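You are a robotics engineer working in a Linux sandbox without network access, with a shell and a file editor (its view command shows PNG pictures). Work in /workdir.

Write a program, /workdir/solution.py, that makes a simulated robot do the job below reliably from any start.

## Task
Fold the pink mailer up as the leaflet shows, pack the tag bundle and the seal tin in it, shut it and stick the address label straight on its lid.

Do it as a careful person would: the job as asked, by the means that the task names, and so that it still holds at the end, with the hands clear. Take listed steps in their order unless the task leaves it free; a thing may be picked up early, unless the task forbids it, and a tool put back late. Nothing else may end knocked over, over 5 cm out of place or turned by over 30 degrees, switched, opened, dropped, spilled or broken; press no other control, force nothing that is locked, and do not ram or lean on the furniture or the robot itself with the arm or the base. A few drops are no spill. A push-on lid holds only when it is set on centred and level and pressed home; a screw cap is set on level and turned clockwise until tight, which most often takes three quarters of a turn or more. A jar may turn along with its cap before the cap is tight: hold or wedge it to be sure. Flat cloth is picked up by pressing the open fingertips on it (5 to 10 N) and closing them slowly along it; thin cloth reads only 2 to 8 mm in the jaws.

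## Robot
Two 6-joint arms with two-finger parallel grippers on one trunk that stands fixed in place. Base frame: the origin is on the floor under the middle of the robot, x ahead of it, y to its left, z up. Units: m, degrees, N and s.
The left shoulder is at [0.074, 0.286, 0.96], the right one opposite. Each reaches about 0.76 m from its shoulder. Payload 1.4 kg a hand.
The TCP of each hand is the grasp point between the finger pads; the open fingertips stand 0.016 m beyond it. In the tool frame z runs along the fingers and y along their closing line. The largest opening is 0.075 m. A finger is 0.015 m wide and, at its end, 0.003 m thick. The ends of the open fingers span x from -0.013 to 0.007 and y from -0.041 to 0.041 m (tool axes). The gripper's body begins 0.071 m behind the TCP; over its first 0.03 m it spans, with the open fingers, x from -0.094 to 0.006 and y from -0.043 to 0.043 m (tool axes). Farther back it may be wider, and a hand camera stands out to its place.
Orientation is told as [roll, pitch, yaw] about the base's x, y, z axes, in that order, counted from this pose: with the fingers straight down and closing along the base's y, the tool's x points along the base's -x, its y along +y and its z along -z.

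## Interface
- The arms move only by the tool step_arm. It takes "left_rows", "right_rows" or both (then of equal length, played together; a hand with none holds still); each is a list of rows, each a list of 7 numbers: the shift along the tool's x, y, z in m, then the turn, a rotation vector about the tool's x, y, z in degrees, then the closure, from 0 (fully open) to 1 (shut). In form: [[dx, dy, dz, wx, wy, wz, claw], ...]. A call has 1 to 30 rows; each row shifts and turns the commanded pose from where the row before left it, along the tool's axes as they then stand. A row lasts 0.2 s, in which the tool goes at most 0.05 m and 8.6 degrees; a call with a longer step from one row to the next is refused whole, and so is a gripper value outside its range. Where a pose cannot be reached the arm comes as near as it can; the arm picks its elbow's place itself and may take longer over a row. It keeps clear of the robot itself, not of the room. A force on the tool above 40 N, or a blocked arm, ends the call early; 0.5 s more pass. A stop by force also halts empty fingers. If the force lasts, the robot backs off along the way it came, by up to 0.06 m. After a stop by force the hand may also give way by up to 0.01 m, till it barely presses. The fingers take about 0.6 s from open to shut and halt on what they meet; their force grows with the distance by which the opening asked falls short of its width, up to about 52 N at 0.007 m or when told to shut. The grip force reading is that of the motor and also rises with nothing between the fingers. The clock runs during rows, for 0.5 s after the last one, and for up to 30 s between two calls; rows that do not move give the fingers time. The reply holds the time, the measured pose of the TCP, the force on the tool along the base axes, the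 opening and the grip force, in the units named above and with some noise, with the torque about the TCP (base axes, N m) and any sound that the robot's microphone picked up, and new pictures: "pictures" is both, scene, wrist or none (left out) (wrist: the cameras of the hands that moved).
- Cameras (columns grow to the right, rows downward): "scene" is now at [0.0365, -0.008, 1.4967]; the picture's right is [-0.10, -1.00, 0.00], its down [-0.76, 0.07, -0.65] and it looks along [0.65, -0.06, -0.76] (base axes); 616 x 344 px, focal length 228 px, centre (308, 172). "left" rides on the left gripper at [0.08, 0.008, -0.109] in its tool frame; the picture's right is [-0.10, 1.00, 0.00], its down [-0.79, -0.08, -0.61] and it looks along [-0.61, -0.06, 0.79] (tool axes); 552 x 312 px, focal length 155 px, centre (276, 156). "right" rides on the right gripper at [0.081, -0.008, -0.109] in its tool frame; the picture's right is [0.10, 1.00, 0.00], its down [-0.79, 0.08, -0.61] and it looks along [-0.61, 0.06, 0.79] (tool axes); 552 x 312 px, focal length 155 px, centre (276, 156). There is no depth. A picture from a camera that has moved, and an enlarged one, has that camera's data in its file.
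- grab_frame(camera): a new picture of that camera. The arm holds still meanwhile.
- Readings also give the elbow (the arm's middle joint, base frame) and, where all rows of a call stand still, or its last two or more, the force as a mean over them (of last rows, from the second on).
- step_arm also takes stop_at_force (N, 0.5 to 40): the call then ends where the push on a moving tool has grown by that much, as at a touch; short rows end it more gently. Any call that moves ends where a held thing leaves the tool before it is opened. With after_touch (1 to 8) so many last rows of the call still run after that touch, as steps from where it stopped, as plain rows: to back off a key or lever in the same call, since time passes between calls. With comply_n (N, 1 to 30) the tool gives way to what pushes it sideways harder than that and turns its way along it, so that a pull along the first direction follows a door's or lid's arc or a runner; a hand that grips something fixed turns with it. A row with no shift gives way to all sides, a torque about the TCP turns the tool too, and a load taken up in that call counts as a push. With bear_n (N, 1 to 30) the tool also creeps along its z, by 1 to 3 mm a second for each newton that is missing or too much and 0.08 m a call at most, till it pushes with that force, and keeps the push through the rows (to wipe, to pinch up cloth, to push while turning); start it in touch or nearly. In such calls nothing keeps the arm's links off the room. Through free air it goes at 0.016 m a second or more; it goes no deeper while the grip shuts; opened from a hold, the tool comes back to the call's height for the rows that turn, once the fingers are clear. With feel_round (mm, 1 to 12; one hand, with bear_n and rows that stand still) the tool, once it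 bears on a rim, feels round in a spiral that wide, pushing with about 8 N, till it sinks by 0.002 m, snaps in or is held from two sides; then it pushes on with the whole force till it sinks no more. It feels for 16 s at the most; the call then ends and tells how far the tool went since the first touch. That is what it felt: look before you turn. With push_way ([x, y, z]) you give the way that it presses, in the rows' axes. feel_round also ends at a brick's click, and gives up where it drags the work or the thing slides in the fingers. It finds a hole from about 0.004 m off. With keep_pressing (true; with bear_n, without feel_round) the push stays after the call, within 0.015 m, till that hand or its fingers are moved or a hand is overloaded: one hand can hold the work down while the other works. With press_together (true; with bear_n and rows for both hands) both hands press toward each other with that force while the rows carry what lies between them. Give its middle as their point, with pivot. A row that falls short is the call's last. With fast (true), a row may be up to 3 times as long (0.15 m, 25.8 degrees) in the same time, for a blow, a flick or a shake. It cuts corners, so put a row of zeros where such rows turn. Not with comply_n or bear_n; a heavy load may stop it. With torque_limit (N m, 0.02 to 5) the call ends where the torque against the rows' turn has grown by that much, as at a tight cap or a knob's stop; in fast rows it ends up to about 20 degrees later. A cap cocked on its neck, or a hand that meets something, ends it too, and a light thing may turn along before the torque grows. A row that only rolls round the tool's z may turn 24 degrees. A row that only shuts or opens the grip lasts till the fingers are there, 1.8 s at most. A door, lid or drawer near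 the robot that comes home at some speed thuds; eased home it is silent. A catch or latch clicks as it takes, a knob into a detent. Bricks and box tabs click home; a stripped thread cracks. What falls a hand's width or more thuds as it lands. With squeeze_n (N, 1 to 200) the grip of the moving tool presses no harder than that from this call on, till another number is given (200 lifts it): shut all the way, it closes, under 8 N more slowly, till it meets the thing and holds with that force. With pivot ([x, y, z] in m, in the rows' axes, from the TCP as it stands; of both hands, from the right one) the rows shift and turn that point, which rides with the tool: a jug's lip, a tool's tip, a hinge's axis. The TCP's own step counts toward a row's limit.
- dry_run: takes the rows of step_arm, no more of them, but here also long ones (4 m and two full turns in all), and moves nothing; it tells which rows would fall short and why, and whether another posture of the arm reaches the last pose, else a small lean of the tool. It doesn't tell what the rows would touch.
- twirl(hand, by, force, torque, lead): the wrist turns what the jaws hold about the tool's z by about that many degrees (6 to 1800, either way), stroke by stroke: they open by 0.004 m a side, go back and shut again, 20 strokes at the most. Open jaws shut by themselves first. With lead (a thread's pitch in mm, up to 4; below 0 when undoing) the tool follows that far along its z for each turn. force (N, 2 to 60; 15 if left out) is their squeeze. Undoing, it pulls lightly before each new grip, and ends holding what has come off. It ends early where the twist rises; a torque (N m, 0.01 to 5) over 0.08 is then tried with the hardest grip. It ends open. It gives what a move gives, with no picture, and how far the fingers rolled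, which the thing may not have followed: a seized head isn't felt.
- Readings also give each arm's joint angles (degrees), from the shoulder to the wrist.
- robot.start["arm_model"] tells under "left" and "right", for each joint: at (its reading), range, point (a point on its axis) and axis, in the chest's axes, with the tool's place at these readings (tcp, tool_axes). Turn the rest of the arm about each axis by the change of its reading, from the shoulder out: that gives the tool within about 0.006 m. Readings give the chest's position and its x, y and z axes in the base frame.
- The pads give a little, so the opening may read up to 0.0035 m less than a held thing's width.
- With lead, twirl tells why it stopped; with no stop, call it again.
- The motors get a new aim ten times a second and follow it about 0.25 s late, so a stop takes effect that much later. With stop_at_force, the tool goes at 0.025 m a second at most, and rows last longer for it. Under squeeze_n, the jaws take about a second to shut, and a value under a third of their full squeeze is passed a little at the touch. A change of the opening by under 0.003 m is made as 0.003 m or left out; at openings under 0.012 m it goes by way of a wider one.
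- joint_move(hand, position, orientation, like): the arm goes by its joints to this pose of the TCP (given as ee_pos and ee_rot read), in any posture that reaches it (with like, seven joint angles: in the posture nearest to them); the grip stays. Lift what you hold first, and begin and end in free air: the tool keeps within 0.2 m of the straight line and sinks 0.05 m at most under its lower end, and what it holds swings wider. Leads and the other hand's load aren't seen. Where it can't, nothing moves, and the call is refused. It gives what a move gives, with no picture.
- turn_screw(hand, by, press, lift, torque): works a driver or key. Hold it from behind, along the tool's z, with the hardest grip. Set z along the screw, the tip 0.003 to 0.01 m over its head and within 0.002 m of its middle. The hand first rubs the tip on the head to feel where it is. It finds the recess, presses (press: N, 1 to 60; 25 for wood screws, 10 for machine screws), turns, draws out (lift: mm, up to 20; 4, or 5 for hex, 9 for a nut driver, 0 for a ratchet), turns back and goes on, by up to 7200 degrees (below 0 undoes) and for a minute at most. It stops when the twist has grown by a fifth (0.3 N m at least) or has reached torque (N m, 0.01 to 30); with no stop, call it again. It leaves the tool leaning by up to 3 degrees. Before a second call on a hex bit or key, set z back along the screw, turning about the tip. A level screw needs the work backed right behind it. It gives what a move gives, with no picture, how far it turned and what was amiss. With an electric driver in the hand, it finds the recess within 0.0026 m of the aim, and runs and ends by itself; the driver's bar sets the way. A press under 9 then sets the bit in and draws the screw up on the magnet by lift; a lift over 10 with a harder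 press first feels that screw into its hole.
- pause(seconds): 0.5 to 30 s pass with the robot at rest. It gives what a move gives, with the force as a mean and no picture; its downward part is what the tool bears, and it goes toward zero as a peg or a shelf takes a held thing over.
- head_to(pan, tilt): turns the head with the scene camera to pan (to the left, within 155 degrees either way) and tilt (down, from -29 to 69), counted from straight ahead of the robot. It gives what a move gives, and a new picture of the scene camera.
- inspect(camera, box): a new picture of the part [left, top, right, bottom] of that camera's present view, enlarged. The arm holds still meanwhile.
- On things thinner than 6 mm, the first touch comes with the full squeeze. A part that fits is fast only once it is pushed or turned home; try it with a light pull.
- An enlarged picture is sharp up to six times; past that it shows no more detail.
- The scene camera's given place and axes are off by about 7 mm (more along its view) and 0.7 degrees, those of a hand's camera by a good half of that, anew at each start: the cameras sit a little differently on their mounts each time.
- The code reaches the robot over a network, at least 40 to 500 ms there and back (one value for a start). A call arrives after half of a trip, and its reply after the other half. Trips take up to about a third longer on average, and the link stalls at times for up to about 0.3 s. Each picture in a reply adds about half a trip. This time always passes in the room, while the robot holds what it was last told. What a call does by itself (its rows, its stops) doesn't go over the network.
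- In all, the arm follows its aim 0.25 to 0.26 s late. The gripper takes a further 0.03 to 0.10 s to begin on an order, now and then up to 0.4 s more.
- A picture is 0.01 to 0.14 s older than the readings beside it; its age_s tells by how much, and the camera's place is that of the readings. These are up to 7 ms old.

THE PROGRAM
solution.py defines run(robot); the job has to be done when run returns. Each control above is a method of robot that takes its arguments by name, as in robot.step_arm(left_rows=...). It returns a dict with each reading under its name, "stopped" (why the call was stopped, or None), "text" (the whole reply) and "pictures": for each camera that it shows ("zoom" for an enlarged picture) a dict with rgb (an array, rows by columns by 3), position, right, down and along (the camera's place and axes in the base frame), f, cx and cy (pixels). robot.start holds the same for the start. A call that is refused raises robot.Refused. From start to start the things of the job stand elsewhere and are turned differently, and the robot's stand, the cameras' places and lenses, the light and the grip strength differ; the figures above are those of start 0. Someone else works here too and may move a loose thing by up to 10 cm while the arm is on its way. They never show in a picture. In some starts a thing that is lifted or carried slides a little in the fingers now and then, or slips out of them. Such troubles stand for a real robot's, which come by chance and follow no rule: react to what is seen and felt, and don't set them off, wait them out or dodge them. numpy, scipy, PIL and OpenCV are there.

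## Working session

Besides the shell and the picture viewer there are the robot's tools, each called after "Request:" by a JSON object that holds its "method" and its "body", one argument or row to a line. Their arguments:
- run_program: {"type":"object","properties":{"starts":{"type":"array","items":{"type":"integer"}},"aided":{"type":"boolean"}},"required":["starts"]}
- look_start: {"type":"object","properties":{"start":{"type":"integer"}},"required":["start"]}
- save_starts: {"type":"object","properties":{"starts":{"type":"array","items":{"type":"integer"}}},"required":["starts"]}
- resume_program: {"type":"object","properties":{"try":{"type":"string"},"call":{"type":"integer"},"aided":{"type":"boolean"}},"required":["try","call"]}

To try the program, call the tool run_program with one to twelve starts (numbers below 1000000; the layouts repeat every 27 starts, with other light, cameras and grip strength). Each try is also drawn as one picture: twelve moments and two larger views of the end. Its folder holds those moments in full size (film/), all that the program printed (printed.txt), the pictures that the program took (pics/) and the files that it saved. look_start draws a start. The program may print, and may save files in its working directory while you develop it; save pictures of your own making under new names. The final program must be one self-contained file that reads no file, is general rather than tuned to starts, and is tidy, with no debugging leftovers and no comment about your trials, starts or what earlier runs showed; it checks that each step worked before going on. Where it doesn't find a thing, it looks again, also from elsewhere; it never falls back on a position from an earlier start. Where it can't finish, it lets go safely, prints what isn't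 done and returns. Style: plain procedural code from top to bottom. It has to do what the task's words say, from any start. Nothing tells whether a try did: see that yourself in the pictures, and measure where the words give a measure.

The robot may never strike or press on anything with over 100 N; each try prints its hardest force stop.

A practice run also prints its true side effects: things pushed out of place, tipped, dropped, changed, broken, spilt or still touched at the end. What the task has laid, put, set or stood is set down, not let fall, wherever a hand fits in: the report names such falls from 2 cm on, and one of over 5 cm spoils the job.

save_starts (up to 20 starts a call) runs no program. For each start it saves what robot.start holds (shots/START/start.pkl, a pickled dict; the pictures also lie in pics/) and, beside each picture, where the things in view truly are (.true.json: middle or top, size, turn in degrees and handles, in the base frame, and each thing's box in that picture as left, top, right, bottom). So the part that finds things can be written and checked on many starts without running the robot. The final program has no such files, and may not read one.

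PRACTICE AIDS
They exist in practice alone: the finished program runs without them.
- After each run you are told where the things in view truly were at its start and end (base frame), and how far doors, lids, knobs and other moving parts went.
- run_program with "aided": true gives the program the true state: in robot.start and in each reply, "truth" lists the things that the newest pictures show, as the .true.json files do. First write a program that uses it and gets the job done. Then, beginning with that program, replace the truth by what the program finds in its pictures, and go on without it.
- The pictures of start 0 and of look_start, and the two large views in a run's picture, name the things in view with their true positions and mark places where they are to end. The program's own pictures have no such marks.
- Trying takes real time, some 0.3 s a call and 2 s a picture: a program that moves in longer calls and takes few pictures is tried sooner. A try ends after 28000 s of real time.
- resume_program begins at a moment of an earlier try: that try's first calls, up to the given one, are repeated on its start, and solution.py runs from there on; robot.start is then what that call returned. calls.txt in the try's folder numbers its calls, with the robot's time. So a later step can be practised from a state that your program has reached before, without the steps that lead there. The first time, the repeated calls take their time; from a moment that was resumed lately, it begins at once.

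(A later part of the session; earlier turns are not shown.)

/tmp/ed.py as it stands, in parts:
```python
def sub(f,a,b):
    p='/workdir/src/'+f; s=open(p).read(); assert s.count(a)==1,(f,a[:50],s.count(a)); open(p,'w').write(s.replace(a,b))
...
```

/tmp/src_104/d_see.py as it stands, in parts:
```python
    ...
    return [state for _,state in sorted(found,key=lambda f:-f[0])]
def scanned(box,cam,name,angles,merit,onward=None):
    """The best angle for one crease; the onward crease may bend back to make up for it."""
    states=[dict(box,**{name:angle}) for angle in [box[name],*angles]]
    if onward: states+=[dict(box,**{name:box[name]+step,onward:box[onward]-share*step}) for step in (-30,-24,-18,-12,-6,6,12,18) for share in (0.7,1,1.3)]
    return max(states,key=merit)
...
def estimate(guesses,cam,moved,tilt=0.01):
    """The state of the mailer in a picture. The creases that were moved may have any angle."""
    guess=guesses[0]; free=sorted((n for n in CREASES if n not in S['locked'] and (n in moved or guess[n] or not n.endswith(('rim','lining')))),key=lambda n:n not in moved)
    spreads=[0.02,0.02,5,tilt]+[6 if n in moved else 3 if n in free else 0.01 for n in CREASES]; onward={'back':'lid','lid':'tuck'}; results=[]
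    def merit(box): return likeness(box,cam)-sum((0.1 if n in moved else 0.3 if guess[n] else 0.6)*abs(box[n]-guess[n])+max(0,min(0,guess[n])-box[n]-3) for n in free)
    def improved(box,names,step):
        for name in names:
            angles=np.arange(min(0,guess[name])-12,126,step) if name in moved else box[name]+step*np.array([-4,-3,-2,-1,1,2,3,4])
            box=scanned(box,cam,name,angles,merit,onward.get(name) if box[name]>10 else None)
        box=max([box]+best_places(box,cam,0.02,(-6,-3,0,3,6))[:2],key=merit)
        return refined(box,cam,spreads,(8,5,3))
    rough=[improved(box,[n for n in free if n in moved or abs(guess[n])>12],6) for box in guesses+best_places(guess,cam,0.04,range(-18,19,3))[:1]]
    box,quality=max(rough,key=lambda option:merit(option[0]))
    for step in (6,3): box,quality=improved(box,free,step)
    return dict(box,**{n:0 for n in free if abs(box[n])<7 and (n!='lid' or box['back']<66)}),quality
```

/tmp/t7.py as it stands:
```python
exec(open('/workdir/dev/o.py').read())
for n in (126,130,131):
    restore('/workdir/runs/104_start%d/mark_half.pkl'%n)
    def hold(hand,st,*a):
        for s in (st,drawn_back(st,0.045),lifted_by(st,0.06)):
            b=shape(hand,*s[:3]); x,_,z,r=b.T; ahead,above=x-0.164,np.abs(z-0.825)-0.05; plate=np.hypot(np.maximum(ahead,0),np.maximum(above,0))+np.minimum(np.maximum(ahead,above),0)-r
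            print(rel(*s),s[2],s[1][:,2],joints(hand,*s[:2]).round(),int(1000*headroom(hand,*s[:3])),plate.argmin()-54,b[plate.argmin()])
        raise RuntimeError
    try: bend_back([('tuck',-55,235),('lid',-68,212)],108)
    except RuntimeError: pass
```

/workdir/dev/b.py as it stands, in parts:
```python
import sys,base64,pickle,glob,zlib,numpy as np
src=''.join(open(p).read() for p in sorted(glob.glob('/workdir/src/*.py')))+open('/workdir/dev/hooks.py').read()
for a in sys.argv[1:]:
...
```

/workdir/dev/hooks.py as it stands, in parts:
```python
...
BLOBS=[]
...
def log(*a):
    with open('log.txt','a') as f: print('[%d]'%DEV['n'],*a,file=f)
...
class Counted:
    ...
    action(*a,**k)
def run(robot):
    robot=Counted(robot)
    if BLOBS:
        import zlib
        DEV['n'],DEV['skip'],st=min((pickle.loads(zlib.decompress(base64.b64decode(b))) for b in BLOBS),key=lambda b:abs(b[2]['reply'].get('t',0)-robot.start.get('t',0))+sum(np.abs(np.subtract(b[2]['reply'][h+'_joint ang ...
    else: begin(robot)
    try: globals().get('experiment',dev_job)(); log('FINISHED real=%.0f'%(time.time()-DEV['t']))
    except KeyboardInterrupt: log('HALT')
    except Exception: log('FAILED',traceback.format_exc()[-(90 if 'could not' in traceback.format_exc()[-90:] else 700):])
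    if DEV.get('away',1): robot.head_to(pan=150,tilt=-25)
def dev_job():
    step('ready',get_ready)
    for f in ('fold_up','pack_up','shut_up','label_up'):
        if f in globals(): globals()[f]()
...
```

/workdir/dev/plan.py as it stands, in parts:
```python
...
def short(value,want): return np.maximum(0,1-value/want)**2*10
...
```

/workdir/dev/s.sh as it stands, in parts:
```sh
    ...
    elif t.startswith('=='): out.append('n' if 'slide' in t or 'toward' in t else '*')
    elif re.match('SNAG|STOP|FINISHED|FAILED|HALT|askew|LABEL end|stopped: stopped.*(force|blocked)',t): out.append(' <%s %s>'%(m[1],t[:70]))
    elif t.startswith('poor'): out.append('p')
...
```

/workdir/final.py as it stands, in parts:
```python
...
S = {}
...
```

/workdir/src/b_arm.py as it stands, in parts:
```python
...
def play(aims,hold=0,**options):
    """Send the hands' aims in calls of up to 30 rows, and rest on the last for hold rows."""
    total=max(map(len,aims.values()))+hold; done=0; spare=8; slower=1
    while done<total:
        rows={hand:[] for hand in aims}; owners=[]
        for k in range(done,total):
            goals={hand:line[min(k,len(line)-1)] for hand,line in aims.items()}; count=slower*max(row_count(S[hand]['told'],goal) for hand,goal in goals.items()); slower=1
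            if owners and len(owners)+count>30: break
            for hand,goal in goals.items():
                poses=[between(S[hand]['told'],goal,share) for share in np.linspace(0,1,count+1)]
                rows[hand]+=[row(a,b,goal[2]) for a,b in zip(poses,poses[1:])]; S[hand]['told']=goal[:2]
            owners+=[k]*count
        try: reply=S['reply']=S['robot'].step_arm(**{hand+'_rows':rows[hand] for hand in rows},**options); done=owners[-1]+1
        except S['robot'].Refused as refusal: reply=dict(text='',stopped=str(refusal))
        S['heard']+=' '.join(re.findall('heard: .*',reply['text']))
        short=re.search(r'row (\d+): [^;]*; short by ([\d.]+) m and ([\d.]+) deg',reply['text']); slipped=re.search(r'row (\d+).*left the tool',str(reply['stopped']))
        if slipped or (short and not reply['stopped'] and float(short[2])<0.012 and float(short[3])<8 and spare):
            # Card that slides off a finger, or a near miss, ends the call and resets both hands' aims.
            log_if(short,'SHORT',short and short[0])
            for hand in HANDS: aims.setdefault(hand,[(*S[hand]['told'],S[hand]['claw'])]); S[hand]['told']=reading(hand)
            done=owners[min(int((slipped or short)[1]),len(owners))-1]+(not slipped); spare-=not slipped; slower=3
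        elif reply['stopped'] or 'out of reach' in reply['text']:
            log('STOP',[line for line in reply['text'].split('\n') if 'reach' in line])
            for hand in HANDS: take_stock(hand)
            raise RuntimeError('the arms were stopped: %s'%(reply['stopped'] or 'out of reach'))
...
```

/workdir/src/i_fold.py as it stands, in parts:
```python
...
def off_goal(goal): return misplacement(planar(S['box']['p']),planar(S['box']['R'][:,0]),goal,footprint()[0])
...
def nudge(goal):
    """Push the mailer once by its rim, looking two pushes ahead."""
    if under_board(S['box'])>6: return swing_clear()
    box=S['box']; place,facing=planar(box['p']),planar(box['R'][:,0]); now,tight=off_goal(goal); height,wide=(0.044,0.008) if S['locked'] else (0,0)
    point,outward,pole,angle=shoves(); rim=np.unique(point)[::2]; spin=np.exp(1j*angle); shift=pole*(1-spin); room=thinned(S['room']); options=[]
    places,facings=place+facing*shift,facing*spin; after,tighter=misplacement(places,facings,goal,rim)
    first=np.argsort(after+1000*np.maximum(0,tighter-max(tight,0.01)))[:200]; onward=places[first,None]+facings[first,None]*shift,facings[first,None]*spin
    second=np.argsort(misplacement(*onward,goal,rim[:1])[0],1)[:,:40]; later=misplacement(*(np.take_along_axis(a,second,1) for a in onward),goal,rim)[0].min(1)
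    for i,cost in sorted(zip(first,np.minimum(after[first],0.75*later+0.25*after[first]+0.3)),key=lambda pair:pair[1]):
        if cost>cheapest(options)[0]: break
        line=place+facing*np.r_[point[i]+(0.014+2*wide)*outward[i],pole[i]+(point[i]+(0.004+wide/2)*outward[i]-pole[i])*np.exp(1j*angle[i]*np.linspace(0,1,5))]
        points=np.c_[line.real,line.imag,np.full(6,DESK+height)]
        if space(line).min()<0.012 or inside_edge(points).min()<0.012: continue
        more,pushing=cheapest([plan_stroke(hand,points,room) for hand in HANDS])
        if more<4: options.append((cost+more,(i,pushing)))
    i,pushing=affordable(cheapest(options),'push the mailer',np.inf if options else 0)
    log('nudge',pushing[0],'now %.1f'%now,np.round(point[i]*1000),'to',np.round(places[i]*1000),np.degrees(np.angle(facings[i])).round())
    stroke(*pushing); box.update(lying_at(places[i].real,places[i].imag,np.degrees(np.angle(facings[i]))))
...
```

```bash
cd /workdir; cat > /tmp/e.py <<'E'
exec(open('/workdir/dev/ed.py').read())
sub('d_see.py',"def scanned(box,cam,name","def scanned(box,name")
sub('d_see.py',"scanned(box,cam,name,angles","scanned(box,name,angles")
sub('d_see.py',"'lid':'tuck'}; results=[]","'lid':'tuck'}")
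sub('i_fold.py',"now,tight=off_goal(goal)","tight=off_goal(goal)[1]")
sub('i_fold.py',"'now %.1f'%now","'now %.1f'%off_goal(goal)[0]")
sub('b_arm.py',"""        if slipped or (short and not reply['stopped'] and float(short[2])<0.012 and float(short[3])<8 and spare):
            # Card that slides off a finger, or a near miss, ends the call and resets both hands' aims.
""","""        near_miss=short and not reply['stopped'] and float(short[2])<0.012 and float(short[3])<8
        if slipped or (near_miss and spare):
            # Both end the call and reset the hands' aims; card that slides off a finger does no harm.
""")
p='/workdir/dev/hooks.py'; s=open(p).read()
s=s.replace("def run(robot):\n    robot=Counted(robot)\n","_run=run\ndef print(*a,_print=print,**k):\n    _print(*a,**k)\n    if 'file' not in k and re.match('Not done|The ',str(a[0])): log('RESULT',*a)\ndef run(robot):\n    robot=Counted(robot)\n")
s=s.replace("def dev_job():\n","def dev_job():\n    if not BLOBS: return _run(S['robot'])\n")
open(p,'w').write(s)
E
python3 /tmp/e.py; sed -i "s/'SNAG|STOP|FINISHED/'RESULT|SNAG|STOP|FINISHED/" dev/s.sh; python3 dev/b.py once=0 peek=0; python3 dev/names.py; python3 dev/pk.py 4 24 26 2>&1 | cut -c1-200; python3 /tmp/t7.py | head -3
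```

```text
unused ['_', 'os', 'panel_points', 'sys']
layout 4
  tag [ 636. -149.] 81    direct 63.5;    relay 34.5;    shove 8.6 now 31.3; F4 -> shove right [ 627. -208.] r30 h49 g18 lean39 6s
  tag [ 627. -208.] 81    direct 13.8;    pack the tag bundle cost 13.8; -> transfer right [393. 175.] r22 h26 g12 lean45 0s
  sea [ 712. -161.] 81    direct 44.2;    relay 37.7;    shove 31.1 now 34.2; F0 -> shove right [ 694. -137.] r10 h22 g54 lean51 4s
  sea [ 694. -137.] 81    direct 32.7;    relay 26.6;    shove 37.1 now 24.9;    pack the seal tin cost 32.6; -> transfer right [ 510. -410.] r11 h26 g4 lean45 5s
  sea [ 510. -410.] -14    direct 4.4;    pack the seal tin cost 4.4; -> transfer right [397. 114.] r67 h51 g127 lean22 0s
layout 24
  tag [ 670. -143.] 163    direct 33.1;    relay 22.7;    pack the tag bundle cost 28.7; -> transfer right [540. -80.] r12 h28 g7 lean45 2s
  tag [540. -80.] 25    direct 3.1;    pack the tag bundle cost 3.1; -> transfer right [393. 175.] r62 h52 g42 lean29 0s
  sea [693. -69.] 163    direct 44.2;    relay 37.7;    shove 21.8 now 34.2; F0 -> shove right [684. -98.] r17 h15 g11 lean65 4s
  sea [684. -98.] 163    direct 17.6;    pack the seal tin cost 17.6; -> transfer right [397. 114.] r12 h23 g9 lean45 0s
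layout 26
  tag [ 648. -276.] 87    direct 97.6;    relay 85.0;    shove 52.8 now 81.4; F4 -> shove right [ 646. -306.] r32 h69 g3 lean39 6s
  tag [ 646. -306.] 87    direct 72.9;    relay 43.0;    shove 39.5 now 40.4; F4 -> shove right [ 640. -436.] r40 h49 g11 lean39 6s
  tag [ 640. -436.] 87    direct 50.4;    relay 30.4;    shove 8.0 now 27.1; F4 -> shove right [ 510. -429.] r13 h63 g42 lean25 9s
  tag [ 510. -429.] 87    direct 3.9;    pack the tag bundle cost 3.9; -> transfer right [393. 175.] r14 h52 g61 lean30 0s
  sea [ 725. -280.] 87    direct 44.2;    relay 37.7;    shove 40.5 now 34.2;    pack the seal tin cost 43.7; -> transfer right [540. -80.] r11 h9 g18 lean53 4s
  sea [540. -80.] 25    direct 4.4;    pack the seal tin cost 4.4; -> transfer right [397. 114.] r39 h51 g37 lean22 1s
pair 6.7+2.6
or 6.7+2.6
fold the back cost 9.3
```

Request:
{"method": "run_program", "body": {
  "starts": [132,133,134,139,141,145,146,147,149,153,157,158],
  "aided": true
}}

```text
start 132: the program ran to its end; ended at 1706 s after 748 calls; force stops 0; side effects: none; picture: runs/105_start132/film.png
truly, at the start (base frame, m): pink mailer middle [0.443, 0.227, 0.751], turned -105.0 degrees; tag bundle middle [0.67, -0.143, 0.768], turned 163.0 degrees; pink mailer inside top [0.447, 0.226, 0.752], turned -105.0 degrees; seal tin middle [0.693, -0.069, 0.767], turned 163.0 degrees; address label middle [0.644, -0.229, 0.834], turned 163.0 degrees; pink mailer right front ear middle [0.336, 0.143, 0.751], turned to -0.0 degrees (shut 90.0, open 0.0); pink mailer front wall middle [0.362, 0.248, 0.751], turned to -0.0 degrees (shut 90.0, open 0.0); pink mailer right outer wall middle [0.415, 0.115, 0.751], turned to -0.0 degrees (shut 90.0, open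 0.0); pink mailer right wall top middle [0.407, 0.085, 0.751], turned to 0.0 degrees (shut 90.0, open 0.0); pink mailer right inner wall middle [0.399, 0.055, 0.751], turned to 0.0 degrees (shut 90.0, open 0.0); pink mailer right back ear middle [0.497, 0.101, 0.751], turned to 0.0 degrees (shut 90.0, open 0.0); pink mailer left front ear middle [0.39, 0.352, 0.751], turned to -0.0 degrees (shut 90.0, open 0.0); pink mailer back wall middle [0.526, 0.205, 0.751], turned to -0.0 degrees (shut 90.0, open 0.0); pink mailer left outer wall middle [0.472, 0.338, 0.751], turned to -0.0 degrees (shut 90.0, open 0.0); pink mailer left wall top middle [0.48, 0.368, 0.751], turned to 0.0 degrees (shut 90.0, open 0.0); pink mailer right lid wing middle [0.584, 0.088, 0.751], turned to 0.0 degrees (shut 90.0, open 0.0)
truly, at the end (base frame, m): pink mailer middle [0.424, 0.173, 0.751], turned -86.0 degrees; tag bundle middle [0.67, -0.143, 0.768], turned 163.0 degrees; pink mailer inside top [0.428, 0.173, 0.752], turned -86.0 degrees; seal tin middle [0.693, -0.069, 0.767], turned 163.0 degrees; address label middle [0.644, -0.229, 0.834], turned 163.0 degrees; pink mailer left wall top middle [0.415, 0.295, 0.799], turned to 42.9 degrees (shut 90.0, open 0.0); pink mailer left inner wall middle [0.417, 0.268, 0.812], turned to 63.7 degrees (shut 90.0, open 0.0); pink mailer left front ear middle [0.366, 0.253, 0.788], turned to 87.1 degrees (shut 90.0, open 0.0); pink mailer left lid wing middle [0.499, 0.277, 0.862], turned to 16.5 degrees (shut 90.0, open 0.0); pink mailer left outer wall middle [0.416, 0.277, 0.774], turned to 51.1 degrees (shut 90.0, open 0.0); pink mailer left back ear middle [0.453, 0.26, 0.782], turned to 87.1 degrees (shut 90.0, open 0.0); pink mailer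 front wall middle [0.352, 0.168, 0.774], turned to 54.1 degrees (shut 90.0, open 0.0); pink mailer tuck flap middle [0.545, 0.182, 0.932], turned to 0.1 degrees (shut 90.0, open 0.0); pink mailer lid middle [0.511, 0.18, 0.858], turned to -16.6 degrees (shut 90.0, open 0.0)
truly, parts that move: pink mailer right front ear turns from 90 (shut) to 0 (open) degrees: -0 at the start, -0 to 144 on the way, 81 at the end; pink mailer front wall turns from 90 (shut) to 0 (open) degrees: -0 at the start, -9.1 to 91.8 on the way, 54.1 at the end; pink mailer right outer wall turns from 90 (shut) to 0 (open) degrees: -0 at the start, -0.1 to 1.8 on the way, 0.6 at the end; pink mailer right wall top turns from 90 (shut) to 0 (open) degrees: 0 at the start, -0.2 to 0 on the way, -0 at the end; pink mailer right inner wall turns from 90 (shut) to 0 (open) degrees: 0 at the start, 0 to 0.2 on the way, 0.2 at the end; pink mailer right back ear turns from 90 (shut) to 0 (open) degrees: 0 at the start, -25.3 to 151.6 on the way, 80.2 at the end; pink mailer left front ear turns from 90 (shut) to 0 (open) degrees: -0 at the start, -0 to 149 on the way, 87.1 at the end; pink mailer back wall turns from 90 (shut) to 0 (open) degrees: -0 at the start, -0.9 to 151.2 on the way, 81.9 at the end
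While trying to fold the mailer up: could not close the left side.
While trying to close the left side: the right jaws are empty.
While trying to close the left side: found no room to hold the mailer.
While trying to fold the mailer up: could not close the left side.
Not done: fold the mailer up, pack it, shut it, stick the label on.

start 133: the program ran to its end; ended at 1447 s after 575 calls; force stops 0; side effects: none; picture: runs/105_start133/film.png
truly, at the start (base frame, m): pink mailer middle [0.433, 0.135, 0.751], turned -70.0 degrees; tag bundle middle [0.457, -0.258, 0.768], turned -177.0 degrees; pink mailer inside top [0.436, 0.136, 0.752], turned -70.0 degrees; seal tin middle [0.454, -0.181, 0.767], turned -177.0 degrees; address label middle [0.461, -0.349, 0.834], turned -177.0 degrees; pink mailer front wall middle [0.353, 0.106, 0.751], turned to 0.0 degrees (shut 90.0, open 0.0); pink mailer left front ear middle [0.317, 0.208, 0.751], turned to -0.0 degrees (shut 90.0, open 0.0); pink mailer right front ear middle [0.391, 0.005, 0.751], turned to -0.0 degrees (shut 90.0, open 0.0); pink mailer left outer wall middle [0.393, 0.243, 0.751], turned to -0.0 degrees (shut 90.0, open 0.0); pink mailer right outer wall middle [0.472, 0.027, 0.751], turned to -0.0 degrees (shut 90.0, open 0.0); pink mailer left wall top middle [0.383, 0.272, 0.751], turned to 0.0 degrees (shut 90.0, open 0.0); pink mailer right wall top middle [0.482, -0.003, 0.751], turned to 0.0 degrees (shut 90.0, open 0.0); pink mailer back wall middle [0.513, 0.164, 0.751], turned to -0.0 degrees (shut 90.0, open 0.0); pink mailer left inner wall middle [0.372, 0.301, 0.751], turned to 0.0 degrees (shut 90.0, open 0.0); pink mailer right inner wall middle [0.493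, -0.032, 0.751], turned to 0.0 degrees (shut 90.0, open 0.0); pink mailer left back ear middle [0.474, 0.265, 0.751], turned to 0.0 degrees (shut 90.0, open 0.0)
truly, at the end (base frame, m): address label middle [0.376, 0.131, 0.808], turned 177.0 degrees; label feeder middle [0.463, -0.389, 0.796], turned -177.0 degrees; swap goods board middle [0.459, -0.303, 0.754], turned -177.0 degrees; pink mailer front wall middle [0.399, 0.183, 0.78], turned to 89.7 degrees (shut 90.0, open 0.0); pink mailer tuck flap middle [0.398, 0.181, 0.779], turned to 88.2 degrees (shut 90.0, open 0.0); pink mailer right wall top middle [0.312, 0.132, 0.809], turned to 88.2 degrees (shut 90.0, open 0.0); pink mailer right lid wing middle [0.32, 0.132, 0.785], turned to 93.4 degrees (shut 90.0, open 0.0); pink mailer right outer wall middle [0.31, 0.132, 0.78], turned to 89.6 degrees (shut 90.0, open 0.0); pink mailer lid middle [0.396, 0.127, 0.807], turned to 91.4 degrees (shut 90.0, open 0.0); desk top right drawer middle [0.512, -0.512, 0.636], slid to 0.0 (shut 0.0, open 0.33)
truly, parts that move: pink mailer front wall turns from 90 (shut) to 0 (open) degrees: 0 at the start, -6.7 to 91.5 on the way, 89.7 at the end; pink mailer left front ear turns from 90 (shut) to 0 (open) degrees: -0 at the start, -0 to 148.3 on the way, 89.5 at the end; pink mailer right front ear turns from 90 (shut) to 0 (open) degrees: -0 at the start, -0 to 145.5 on the way, 89.5 at the end; pink mailer left outer wall turns from 90 (shut) to 0 (open) degrees: -0 at the start, -0 to 90.5 on the way, 89.5 at the end; pink mailer right outer wall turns from 90 (shut) to 0 (open) degrees: -0 at the start, -0.1 to 90.5 on the way, 89.6 at the end; pink mailer left wall top turns from 90 (shut) to 0 (open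) degrees: 0 at the start, 0 to 101.9 on the way, 90.1 at the end; pink mailer right wall top turns from 90 (shut) to 0 (open) degrees: 0 at the start, -0.2 to 104.7 on the way, 88.2 at the end; pink mailer back wall turns from 90 (shut) to 0 (open) degrees: -0 at the start, -2.3 to 147.6 on the way, 90.8 at the end
The mailer is folded, packed, shut and labelled.

start 134: the program ran to its end; ended at 2022 s after 900 calls; force stops 6, the hardest at 40 N; side effects: none; picture: runs/105_start134/film.png
truly, at the start (base frame, m): pink mailer middle [0.504, 0.099, 0.751], turned 4.0 degrees; tag bundle middle [0.648, -0.276, 0.768], turned 87.0 degrees; pink mailer inside top [0.504, 0.103, 0.752], turned 4.0 degrees; seal tin middle [0.725, -0.28, 0.767], turned 87.0 degrees; address label middle [0.558, -0.27, 0.834], turned 87.0 degrees; pink mailer left inner wall middle [0.327, 0.087, 0.751], turned to -0.0 degrees (shut 90.0, open 0.0); pink mailer left wall top middle [0.358, 0.089, 0.751], turned to -0.0 degrees (shut 90.0, open 0.0); pink mailer left outer wall middle [0.389, 0.091, 0.751], turned to -0.0 degrees (shut 90.0, open 0.0); pink mailer left back ear middle [0.39, 0.175, 0.751], turned to 0.0 degrees (shut 90.0, open 0.0); pink mailer left front ear middle [0.402, 0.008, 0.751], turned to -0.0 degrees (shut 90.0, open 0.0); pink mailer left lid wing middle [0.393, 0.262, 0.751], turned to 0.0 degrees (shut 90.0, open 0.0); pink mailer back wall middle [0.498, 0.184, 0.751], turned to -0.0 degrees (shut 90.0, open 0.0); pink mailer front wall middle [0.51, 0.015, 0.751], turned to 0.0 degrees (shut 90.0, open 0.0); pink mailer lid middle [0.492, 0.268, 0.751], turned to 0.0 degrees (shut 90.0, open 0.0); pink mailer tuck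 flap middle [0.486, 0.348, 0.751], turned to -0.0 degrees (shut 90.0, open 0.0); pink mailer right back ear middle [0.606, 0.19, 0.751], turned to 0.0 degrees (shut 90.0, open 0.0)
truly, at the end (base frame, m): pink mailer middle [0.42, 0.192, 0.751], turned -158.0 degrees; tag bundle middle [0.436, 0.204, 0.761], turned -64.0 degrees; pink mailer inside top [0.422, 0.188, 0.752], turned -158.0 degrees; seal tin middle [0.376, 0.174, 0.76], turned 88.0 degrees; address label middle [0.558, -0.271, 0.834], turned 87.0 degrees; pink mailer tuck flap middle [0.4, 0.241, 0.803], turned to 99.3 degrees (shut 90.0, open 0.0); pink mailer front wall middle [0.399, 0.244, 0.78], turned to 89.8 degrees (shut 90.0, open 0.0); pink mailer lid middle [0.421, 0.191, 0.819], turned to 78.4 degrees (shut 90.0, open 0.0); pink mailer right front ear middle [0.331, 0.189, 0.778], turned to 89.5 degrees (shut 90.0, open 0.0); pink mailer right wall top middle [0.343, 0.16, 0.809], turned to 88.0 degrees (shut 90.0, open 0.0); pink mailer left front ear middle [0.486, 0.252, 0.778], turned to 89.5 degrees (shut 90.0, open 0.0); pink mailer right lid wing middle [0.349, 0.168, 0.798], turned to 96.7 degrees (shut 90.0, open 0.0); label feeder middle [0.518, -0.269, 0.796], turned 87.0 degrees; pink mailer left wall top middle [0.498, 0.223, 0.809], turned to 89.3 degrees (shut 90.0, open 0.0); pink mailer left lid wing middle [0.489, 0.224, 0.798], turned to 94.5 degrees (shut 90.0, open 0.0); pink mailer right inner wall middle [0.345, 0.161, 0.781], turned to 91.9 degrees (shut 90.0, open 0.0)
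truly, parts that move: pink mailer left inner wall turns from 90 (shut) to 0 (open) degrees: -0 at the start, -0 to 104.6 on the way, 90.7 at the end; pink mailer left wall top turns from 90 (shut) to 0 (open) degrees: -0 at the start, -0 to 101.5 on the way, 89.3 at the end; pink mailer left outer wall turns from 90 (shut) to 0 (open) degrees: -0 at the start, -0.1 to 90.5 on the way, 89.6 at the end; pink mailer left back ear turns from 90 (shut) to 0 (open) degrees: 0 at the start, -14 to 157.4 on the way, 89.5 at the end; pink mailer left front ear turns from 90 (shut) to 0 (open) degrees: -0 at the start, -0 to 150.8 on the way, 89.5 at the end; pink mailer left lid wing turns from 90 (shut) to 0 (open) degrees: 0 at the start, 0 to 161.7 on the way, 94.5 at the end; pink mailer back wall turns from 90 (shut) to 0 (open) degrees: -0 at the start, -1.1 to 147.2 on the way, 91.2 at the end; pink mailer front wall turns from 90 (shut) to 0 (open) degrees: 0 at the start, -5.7 to 91.4 on the way, 89.8 at the end
While trying to pack the tag bundle: cannot find the tag bundle.
While trying to pack the tag bundle: cannot find the tag bundle.
While trying to pack the seal tin: the seal tin is not in the jaws.
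While trying to tuck the lid in: the arms were stopped: stopped in row 1 (right hand): the force on the tool passed its limit at 40 N (the readings are from after the stop); the commanded pose is now the measured one.
While trying to draw back: the arms were stopped: stopped in row 3 (right hand): the force on the tool passed its limit at 40 N (the readings are from after the stop); the commanded pose is now the measured one.
While trying to tuck the lid in: the arms were stopped: stopped in row 2 (right hand): the force on the tool passed its limit at 40 N (the readings are from after the stop); the commanded pose is now the measured one.
While trying to shut it: could not tuck the lid in.
While trying to tuck the lid in: the arms were stopped: stopped in row 9 (right hand): the force on the tool passed its limit at 40 N (the readings are from after the stop); the commanded pose is now the measured one.
While trying to tuck the lid in: the arms were stopped: stopped in row 1 (right hand): the force on the tool passed its limit at 40 N (the readings are from after the stop); the commanded pose is now the measured one.
While trying to tuck the lid in: the arms were stopped: stopped in row 2 (right hand): the force on the tool passed its limit at 40 N (the readings are from after the stop); the commanded pose is now the measured one.
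While trying to shut it: could not tuck the lid in.
Not done: shut it, stick the label on.

start 139: the program ran to its end; ended at 1783 s after 688 calls; force stops 0; side effects: none; picture: runs/105_start139/film.png
truly, at the start (base frame, m): pink mailer middle [0.462, 0.206, 0.751], turned -123.0 degrees; tag bundle middle [0.635, -0.149, 0.768], turned 81.0 degrees; pink mailer inside top [0.465, 0.203, 0.752], turned -123.0 degrees; seal tin middle [0.712, -0.161, 0.767], turned 81.0 degrees; address label middle [0.546, -0.135, 0.834], turned 81.0 degrees; pink mailer right front ear middle [0.333, 0.16, 0.751], turned to -0.0 degrees (shut 90.0, open 0.0); pink mailer right wall top middle [0.382, 0.083, 0.751], turned to -0.0 degrees (shut 90.0, open 0.0); pink mailer right outer wall middle [0.399, 0.109, 0.751], turned to -0.0 degrees (shut 90.0, open 0.0); pink mailer right inner wall middle [0.365, 0.057, 0.751], turned to -0.0 degrees (shut 90.0, open 0.0); pink mailer front wall middle [0.391, 0.252, 0.751], turned to 0.0 degrees (shut 90.0, open 0.0); pink mailer right back ear middle [0.473, 0.07, 0.751], turned to 0.0 degrees (shut 90.0, open 0.0); pink mailer back wall middle [0.533, 0.159, 0.751], turned to -0.0 degrees (shut 90.0, open 0.0); pink mailer left front ear middle [0.451, 0.342, 0.751], turned to -0.0 degrees (shut 90.0, open 0.0); pink mailer left outer wall middle [0.524, 0.302, 0.751], turned to -0.0 degrees (shut 90.0, open 0.0); pink mailer right lid wing middle [0.551, 0.03, 0.751], turned to 0.0 degrees (shut 90.0, open 0.0); pink mailer lid middle [0.603, 0.114, 0.751], turned to 0.0 degrees (shut 90.0, open 0.0)
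truly, at the end (base frame, m): pink mailer middle [0.441, 0.188, 0.096], turned -129.0 degrees; tag bundle middle [0.635, -0.149, 0.768], turned 81.0 degrees; pink mailer inside top [0.44, 0.188, 0.092], turned -129.0 degrees; seal tin middle [0.712, -0.161, 0.767], turned 81.0 degrees; address label middle [0.546, -0.135, 0.834], turned 81.0 degrees
truly, parts that move: pink mailer right front ear turns from 90 (shut) to 0 (open) degrees: -0 at the start, -0 to 162.4 on the way, 94.2 at the end; pink mailer right wall top turns from 90 (shut) to 0 (open) degrees: -0 at the start, -0.5 to -0 on the way, -0.3 at the end; pink mailer right outer wall turns from 90 (shut) to 0 (open) degrees: -0 at the start, -2.9 to 1.3 on the way, 0.9 at the end; pink mailer right inner wall turns from 90 (shut) to 0 (open) degrees: -0 at the start, -0 to 0.5 on the way, 0.2 at the end; pink mailer front wall turns from 90 (shut) to 0 (open) degrees: 0 at the start, -7.4 to 91.8 on the way, 52.8 at the end; pink mailer right back ear turns from 90 (shut) to 0 (open) degrees: 0 at the start, -12.5 to 148.2 on the way, 84.6 at the end; pink mailer back wall turns from 90 (shut) to 0 (open) degrees: -0 at the start, -1.6 to 146.6 on the way, 64.1 at the end; pink mailer left front ear turns from 90 (shut) to 0 (open) degrees: -0 at the start, -0 to 160.8 on the way, 94 at the end
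While trying to lean the lid back: the arms were stopped: stopped in row 1 (right hand): the arm was blocked; the commanded pose is now the measured one.
While trying to fold the mailer up: could not close the left side.
While trying to move the mailer into place: found no room to move the mailer.
While trying to move the mailer into place: found no room to move the mailer.
While trying to move the mailer into place: the right jaws are empty.
While trying to move the mailer into place: found no room to move the mailer.
While trying to stand the back wall up: could not move the mailer into place.
While trying to move the mailer into place: found no room to move the mailer.
While trying to move the mailer into place: found no room to move the mailer.
While trying to move the mailer into place: the left jaws are empty.
While trying to move the mailer into place: found no room to move the mailer.
While trying to stand the back wall up: could not move the mailer into place.
While trying to fold the mailer up: could not stand the back wall up.
Not done: fold the mailer up, pack it, shut it, stick the label on.

start 141: the program ran to its end; ended at 1869 s after 834 calls; force stops 0; side effects: none; picture: runs/105_start141/film.png
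truly, at the start (base frame, m): pink mailer middle [0.457, 0.294, 0.751], turned -67.0 degrees; tag bundle middle [0.627, -0.156, 0.768], turned 38.0 degrees; pink mailer inside top [0.461, 0.296, 0.752], turned -67.0 degrees; seal tin middle [0.675, -0.217, 0.767], turned 38.0 degrees; address label middle [0.572, -0.084, 0.834], turned 38.0 degrees; pink mailer right front ear middle [0.422, 0.162, 0.751], turned to -0.0 degrees (shut 90.0, open 0.0); pink mailer front wall middle [0.379, 0.261, 0.751], turned to -0.0 degrees (shut 90.0, open 0.0); pink mailer right outer wall middle [0.502, 0.189, 0.751], turned to -0.0 degrees (shut 90.0, open 0.0); pink mailer left front ear middle [0.338, 0.361, 0.751], turned to -0.0 degrees (shut 90.0, open 0.0); pink mailer right wall top middle [0.514, 0.16, 0.751], turned to 0.0 degrees (shut 90.0, open 0.0); pink mailer right inner wall middle [0.526, 0.131, 0.751], turned to 0.0 degrees (shut 90.0, open 0.0); pink mailer left outer wall middle [0.412, 0.4, 0.751], turned to -0.0 degrees (shut 90.0, open 0.0); label feeder middle [0.547, -0.052, 0.796], turned 38.0 degrees; pink mailer right back ear middle [0.576, 0.228, 0.751], turned to 0.0 degrees (shut 90.0, open 0.0); pink mailer left wall top middle [0.4, 0.429, 0.751], turned to 0.0 degrees (shut 90.0, open 0.0); pink mailer back wall middle [0.535, 0.328, 0.751], turned to -0.0 degrees (shut 90.0, open 0.0)
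truly, at the end (base frame, m): pink mailer middle [0.439, 0.148, 0.751], turned -177.0 degrees; pink mailer inside top [0.439, 0.144, 0.752], turned -177.0 degrees; address label middle [0.422, 0.149, 0.808], turned 6.0 degrees; pink mailer right front ear middle [0.353, 0.174, 0.779], turned to 89.5 degrees (shut 90.0, open 0.0); pink mailer front wall middle [0.435, 0.204, 0.78], turned to 89.7 degrees (shut 90.0, open 0.0); pink mailer tuck flap middle [0.435, 0.202, 0.779], turned to 88.1 degrees (shut 90.0, open 0.0); pink mailer right wall top middle [0.355, 0.143, 0.809], turned to 86.9 degrees (shut 90.0, open 0.0); pink mailer right lid wing middle [0.361, 0.143, 0.785], turned to 89.5 degrees (shut 90.0, open 0.0); pink mailer right outer wall middle [0.353, 0.143, 0.78], turned to 89.5 degrees (shut 90.0, open 0.0); pink mailer right inner wall middle [0.358, 0.143, 0.781], turned to 92.3 degrees (shut 90.0, open 0.0); pink mailer lid middle [0.439, 0.147, 0.807], turned to 91.5 degrees (shut 90.0, open 0.0)
truly, parts that move: pink mailer right front ear turns from 90 (shut) to 0 (open) degrees: -0 at the start, -0 to 143.1 on the way, 89.5 at the end; pink mailer front wall turns from 90 (shut) to 0 (open) degrees: -0 at the start, -8.1 to 91.8 on the way, 89.7 at the end; pink mailer right outer wall turns from 90 (shut) to 0 (open) degrees: -0 at the start, -0.3 to 90.5 on the way, 89.5 at the end; pink mailer left front ear turns from 90 (shut) to 0 (open) degrees: -0 at the start, -0 to 161.3 on the way, 89.5 at the end; pink mailer right wall top turns from 90 (shut) to 0 (open) degrees: 0 at the start, -0.1 to 103.2 on the way, 86.9 at the end; pink mailer right inner wall turns from 90 (shut) to 0 (open) degrees: 0 at the start, 0 to 93.5 on the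 way, 92.3 at the end; pink mailer left outer wall turns from 90 (shut) to 0 (open) degrees: -0 at the start, -0.1 to 90.5 on the way, 89.6 at the end; pink mailer right back ear turns from 90 (shut) to 0 (open) degrees: 0 at the start, -16 to 164.9 on the way, 89.5 at the end
While trying to crease the lid: the arms were stopped: out of reach.
While trying to move the mailer into place: found no room to move the mailer.
The mailer is folded, packed, shut and labelled.

start 145: the program ran to its end; ended at 1652 s after 712 calls; force stops 0; side effects: none; picture: runs/105_start145/film.png
truly, at the start (base frame, m): pink mailer middle [0.363, 0.185, 0.751], turned -104.0 degrees; tag bundle middle [0.446, -0.17, 0.768], turned -106.0 degrees; pink mailer inside top [0.367, 0.184, 0.752], turned -104.0 degrees; seal tin middle [0.372, -0.149, 0.767], turned -106.0 degrees; address label middle [0.533, -0.194, 0.834], turned -106.0 degrees; pink mailer right outer wall middle [0.335, 0.074, 0.751], turned to -0.0 degrees (shut 90.0, open 0.0); pink mailer right front ear middle [0.256, 0.101, 0.751], turned to -0.0 degrees (shut 90.0, open 0.0); pink mailer front wall middle [0.281, 0.206, 0.751], turned to 0.0 degrees (shut 90.0, open 0.0); pink mailer right wall top middle [0.327, 0.043, 0.751], turned to 0.0 degrees (shut 90.0, open 0.0); pink mailer right inner wall middle [0.319, 0.014, 0.751], turned to 0.0 degrees (shut 90.0, open 0.0); pink mailer right back ear middle [0.417, 0.06, 0.751], turned to 0.0 degrees (shut 90.0, open 0.0); pink mailer back wall middle [0.445, 0.164, 0.751], turned to -0.0 degrees (shut 90.0, open 0.0); pink mailer left front ear middle [0.309, 0.311, 0.751], turned to -0.0 degrees (shut 90.0, open 0.0); pink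 mailer left outer wall middle [0.391, 0.297, 0.751], turned to -0.0 degrees (shut 90.0, open 0.0); pink mailer right lid wing middle [0.504, 0.047, 0.751], turned to 0.0 degrees (shut 90.0, open 0.0); pink mailer left back ear middle [0.47, 0.269, 0.751], turned to 0.0 degrees (shut 90.0, open 0.0)
truly, at the end (base frame, m): address label middle [0.379, 0.132, 0.808], turned 177.0 degrees; pink mailer front wall middle [0.398, 0.184, 0.78], turned to 89.4 degrees (shut 90.0, open 0.0); pink mailer tuck flap middle [0.398, 0.181, 0.779], turned to 88.4 degrees (shut 90.0, open 0.0); pink mailer right wall top middle [0.311, 0.132, 0.809], turned to 89.5 degrees (shut 90.0, open 0.0); pink mailer right lid wing middle [0.317, 0.133, 0.785], turned to 88.6 degrees (shut 90.0, open 0.0); mailer leaflet middle [0.658, 0.521, 0.883], turned -81.0 degrees; pink mailer right outer wall middle [0.309, 0.133, 0.78], turned to 89.5 degrees (shut 90.0, open 0.0); pink mailer lid middle [0.395, 0.127, 0.807], turned to 91.2 degrees (shut 90.0, open 0.0); desk top right drawer middle [0.462, -0.462, 0.636], slid to 0.0 (shut 0.0, open 0.33)
truly, parts that move: pink mailer right outer wall turns from 90 (shut) to 0 (open) degrees: -0 at the start, -0 to 90.5 on the way, 89.5 at the end; pink mailer right front ear turns from 90 (shut) to 0 (open) degrees: -0 at the start, -0 to 143.7 on the way, 89.5 at the end; pink mailer front wall turns from 90 (shut) to 0 (open) degrees: 0 at the start, -6.8 to 91.5 on the way, 89.4 at the end; pink mailer right wall top turns from 90 (shut) to 0 (open) degrees: 0 at the start, -0.3 to 101.3 on the way, 89.5 at the end; pink mailer right inner wall turns from 90 (shut) to 0 (open) degrees: 0 at the start, 0 to 103.8 on the way, 90.1 at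 the end; pink mailer right back ear turns from 90 (shut) to 0 (open) degrees: 0 at the start, -14.1 to 151 on the way, 89.5 at the end; pink mailer back wall turns from 90 (shut) to 0 (open) degrees: -0 at the start, -0.9 to 147.3 on the way, 91 at the end; pink mailer left front ear turns from 90 (shut) to 0 (open) degrees: -0 at the start, -0 to 160.2 on the way, 89.5 at the end
While trying to lift the lid: the blank did not tilt over the edge.
While trying to pack the tag bundle: a finger came down on something.
The mailer is folded, packed, shut and labelled.

start 146: the program ran to its end; ended at 1746 s after 773 calls; force stops 1, the hardest at 40 N; side effects: none; picture: runs/105_start146/film.png
truly, at the start (base frame, m): pink mailer middle [0.455, 0.035, 0.751], turned -88.0 degrees; tag bundle middle [0.707, -0.144, 0.769], turned -179.0 degrees; pink mailer inside top [0.459, 0.035, 0.752], turned -88.0 degrees; seal tin middle [0.706, -0.067, 0.769], turned -179.0 degrees; address label middle [0.709, -0.234, 0.835], turned -179.0 degrees; pink mailer right front ear middle [0.374, -0.076, 0.751], turned to -0.0 degrees (shut 90.0, open 0.0); pink mailer front wall middle [0.37, 0.032, 0.751], turned to -0.0 degrees (shut 90.0, open 0.0); pink mailer left front ear middle [0.368, 0.14, 0.751], turned to -0.0 degrees (shut 90.0, open 0.0); pink mailer right inner wall middle [0.459, -0.142, 0.751], turned to 0.0 degrees (shut 90.0, open 0.0); pink mailer right wall top middle [0.459, -0.112, 0.751], turned to 0.0 degrees (shut 90.0, open 0.0); pink mailer right outer wall middle [0.458, -0.08, 0.751], turned to 0.0 degrees (shut 90.0, open 0.0); pink mailer left outer wall middle [0.451, 0.15, 0.751], turned to -0.0 degrees (shut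 90.0, open 0.0); pink mailer left wall top middle [0.451, 0.181, 0.751], turned to 0.0 degrees (shut 90.0, open 0.0); pink mailer left inner wall middle [0.45, 0.212, 0.751], turned to 0.0 degrees (shut 90.0, open 0.0); pink mailer right back ear middle [0.541, -0.071, 0.751], turned to 0.0 degrees (shut 90.0, open 0.0); pink mailer back wall middle [0.54, 0.037, 0.751], turned to 0.0 degrees (shut 90.0, open 0.0)
truly, at the end (base frame, m): pink mailer middle [0.409, 0.106, 0.751], turned -178.0 degrees; tag bundle middle [0.442, 0.118, 0.761], turned 102.0 degrees; pink mailer inside top [0.409, 0.102, 0.752], turned -178.0 degrees; seal tin middle [0.38, 0.109, 0.76], turned -161.0 degrees; address label middle [0.391, 0.106, 0.808], turned -179.0 degrees; pink mailer front wall middle [0.408, 0.162, 0.78], turned to 89.7 degrees (shut 90.0, open 0.0); pink mailer tuck flap middle [0.408, 0.16, 0.779], turned to 88.1 degrees (shut 90.0, open 0.0); pink mailer right front ear middle [0.325, 0.135, 0.779], turned to 89.5 degrees (shut 90.0, open 0.0); pink mailer right wall top middle [0.325, 0.103, 0.809], turned to 88.0 degrees (shut 90.0, open 0.0); pink mailer right lid wing middle [0.334, 0.104, 0.785], turned to 96.2 degrees (shut 90.0, open 0.0); pink mailer right outer wall middle [0.323, 0.103, 0.78], turned to 89.6 degrees (shut 90.0, open 0.0); pink mailer right inner wall middle [0.328, 0.103, 0.781], turned to 92.0 degrees (shut 90.0, open 0.0); pink mailer lid middle [0.409, 0.105, 0.807], turned to 91.4 degrees (shut 90.0, open 0.0)
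truly, parts that move: pink mailer right front ear turns from 90 (shut) to 0 (open) degrees: -0 at the start, -3.7 to 159.5 on the way, 89.5 at the end; pink mailer front wall turns from 90 (shut) to 0 (open) degrees: -0 at the start, -6.8 to 91.5 on the way, 89.7 at the end; pink mailer left front ear turns from 90 (shut) to 0 (open) degrees: -0 at the start, -0 to 156.3 on the way, 89.5 at the end; pink mailer right inner wall turns from 90 (shut) to 0 (open) degrees: 0 at the start, 0 to 103.8 on the way, 92 at the end; pink mailer right wall top turns from 90 (shut) to 0 (open) degrees: 0 at the start, -0.3 to 103.3 on the way, 88 at the end; pink mailer right outer wall turns from 90 (shut) to 0 (open) degrees: 0 at the start, -0.3 to 90.6 on the way, 89.6 at the end; pink mailer left outer wall turns from 90 (shut) to 0 (open) degrees: -0 at the start, -0.4 to 90.5 on the way, 89.6 at the end; pink mailer left wall top turns from 90 (shut) to 0 (open) degrees: 0 at the start, -0.2 to 104 on the way, 89.4 at the end
While trying to pack the seal tin: the arms were stopped: stopped in row 2 (right hand): the force on the tool passed its limit at 40 N (the readings are from after the stop); the commanded pose is now the measured one.
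While trying to stick the label on: the arms were stopped: stopped in row 2 (left hand): the arm was blocked (hand on something outside); the commanded pose is now the measured one.
The mailer is folded, packed, shut and labelled.

start 147: the program ran to its end; ended at 1462 s after 629 calls; force stops 0; side effects: none; picture: runs/105_start147/film.png
truly, at the start (base frame, m): pink mailer middle [0.377, 0.214, 0.751], turned -128.0 degrees; tag bundle middle [0.427, -0.334, 0.768], turned 19.0 degrees; pink mailer inside top [0.38, 0.212, 0.752], turned -128.0 degrees; seal tin middle [0.451, -0.407, 0.767], turned 19.0 degrees; address label middle [0.398, -0.248, 0.834], turned 19.0 degrees; label feeder middle [0.385, -0.21, 0.796], turned 19.0 degrees; pink mailer right inner wall middle [0.268, 0.074, 0.751], turned to -0.0 degrees (shut 90.0, open 0.0); pink mailer right wall top middle [0.287, 0.098, 0.751], turned to -0.0 degrees (shut 90.0, open 0.0); pink mailer right outer wall middle [0.306, 0.123, 0.751], turned to -0.0 degrees (shut 90.0, open 0.0); pink mailer right back ear middle [0.377, 0.078, 0.751], turned to 0.0 degrees (shut 90.0, open 0.0); pink mailer right front ear middle [0.245, 0.18, 0.751], turned to -0.0 degrees (shut 90.0, open 0.0); swap goods board middle [0.413, -0.291, 0.754], turned 19.0 degrees; pink mailer right lid wing middle [0.451, 0.032, 0.751], turned to 0.0 degrees (shut 90.0, open 0.0); pink mailer back wall middle [0.444, 0.162, 0.751], turned to -0.0 degrees (shut 90.0, open 0.0); pink mailer front wall middle [0.31, 0.266, 0.751], turned to 0.0 degrees (shut 90.0, open 0.0); pink mailer lid middle [0.51, 0.111, 0.751], turned to 0.0 degrees (shut 90.0, open 0.0)
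truly, at the end (base frame, m): pink mailer middle [0.384, 0.114, 0.751], turned 180.0 degrees; pink mailer inside top [0.384, 0.11, 0.752], turned 180.0 degrees; address label middle [0.366, 0.11, 0.808], turned 4.0 degrees; swap goods board middle [0.413, -0.291, 0.754], turned 19.0 degrees; label feeder middle [0.385, -0.21, 0.796], turned 19.0 degrees; pink mailer front wall middle [0.384, 0.171, 0.78], turned to 89.5 degrees (shut 90.0, open 0.0); pink mailer tuck flap middle [0.384, 0.169, 0.779], turned to 88.2 degrees (shut 90.0, open 0.0); pink mailer right front ear middle [0.3, 0.146, 0.779], turned to 89.5 degrees (shut 90.0, open 0.0); pink mailer right wall top middle [0.3, 0.115, 0.809], turned to 90.4 degrees (shut 90.0, open 0.0); desk top right drawer middle [0.462, -0.512, 0.636], slid to 0.0 (shut 0.0, open 0.33); pink mailer right lid wing middle [0.309, 0.115, 0.785], turned to 96.1 degrees (shut 90.0, open 0.0); pink mailer right outer wall middle [0.298, 0.115, 0.78], turned to 89.5 degrees (shut 90.0, open 0.0); pink mailer right inner wall middle [0.303, 0.115, 0.78], turned to 88.9 degrees (shut 90.0, open 0.0); pink mailer lid middle [0.384, 0.114, 0.807], turned to 91.4 degrees (shut 90.0, open 0.0)
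truly, parts that move: pink mailer right inner wall turns from 90 (shut) to 0 (open) degrees: -0 at the start, -0 to 93.9 on the way, 88.9 at the end; pink mailer right wall top turns from 90 (shut) to 0 (open) degrees: -0 at the start, -0.2 to 103.6 on the way, 90.4 at the end; pink mailer right outer wall turns from 90 (shut) to 0 (open) degrees: -0 at the start, -0 to 90.5 on the way, 89.5 at the end; pink mailer right back ear turns from 90 (shut) to 0 (open) degrees: 0 at the start, -10.9 to 139.3 on the way, 89.5 at the end; pink mailer right front ear turns from 90 (shut) to 0 (open) degrees: -0 at the start, -0 to 154.5 on the way, 89.5 at the end; pink mailer right lid wing turns from 90 (shut) to 0 (open) degrees: 0 at the start, 0 to 164 on the way, 96.1 at the end; pink mailer back wall turns from 90 (shut) to 0 (open) degrees: -0 at the start, -0.7 to 145.8 on the way, 90.8 at the end; pink mailer front wall turns from 90 (shut) to 0 (open) degrees: 0 at the start, -6 to 91.5 on the way, 89.5 at the end
The mailer is folded, packed, shut and labelled.

start 149: the program ran to its end; ended at 1558 s after 617 calls; force stops 0; side effects: none; picture: runs/105_start149/film.png
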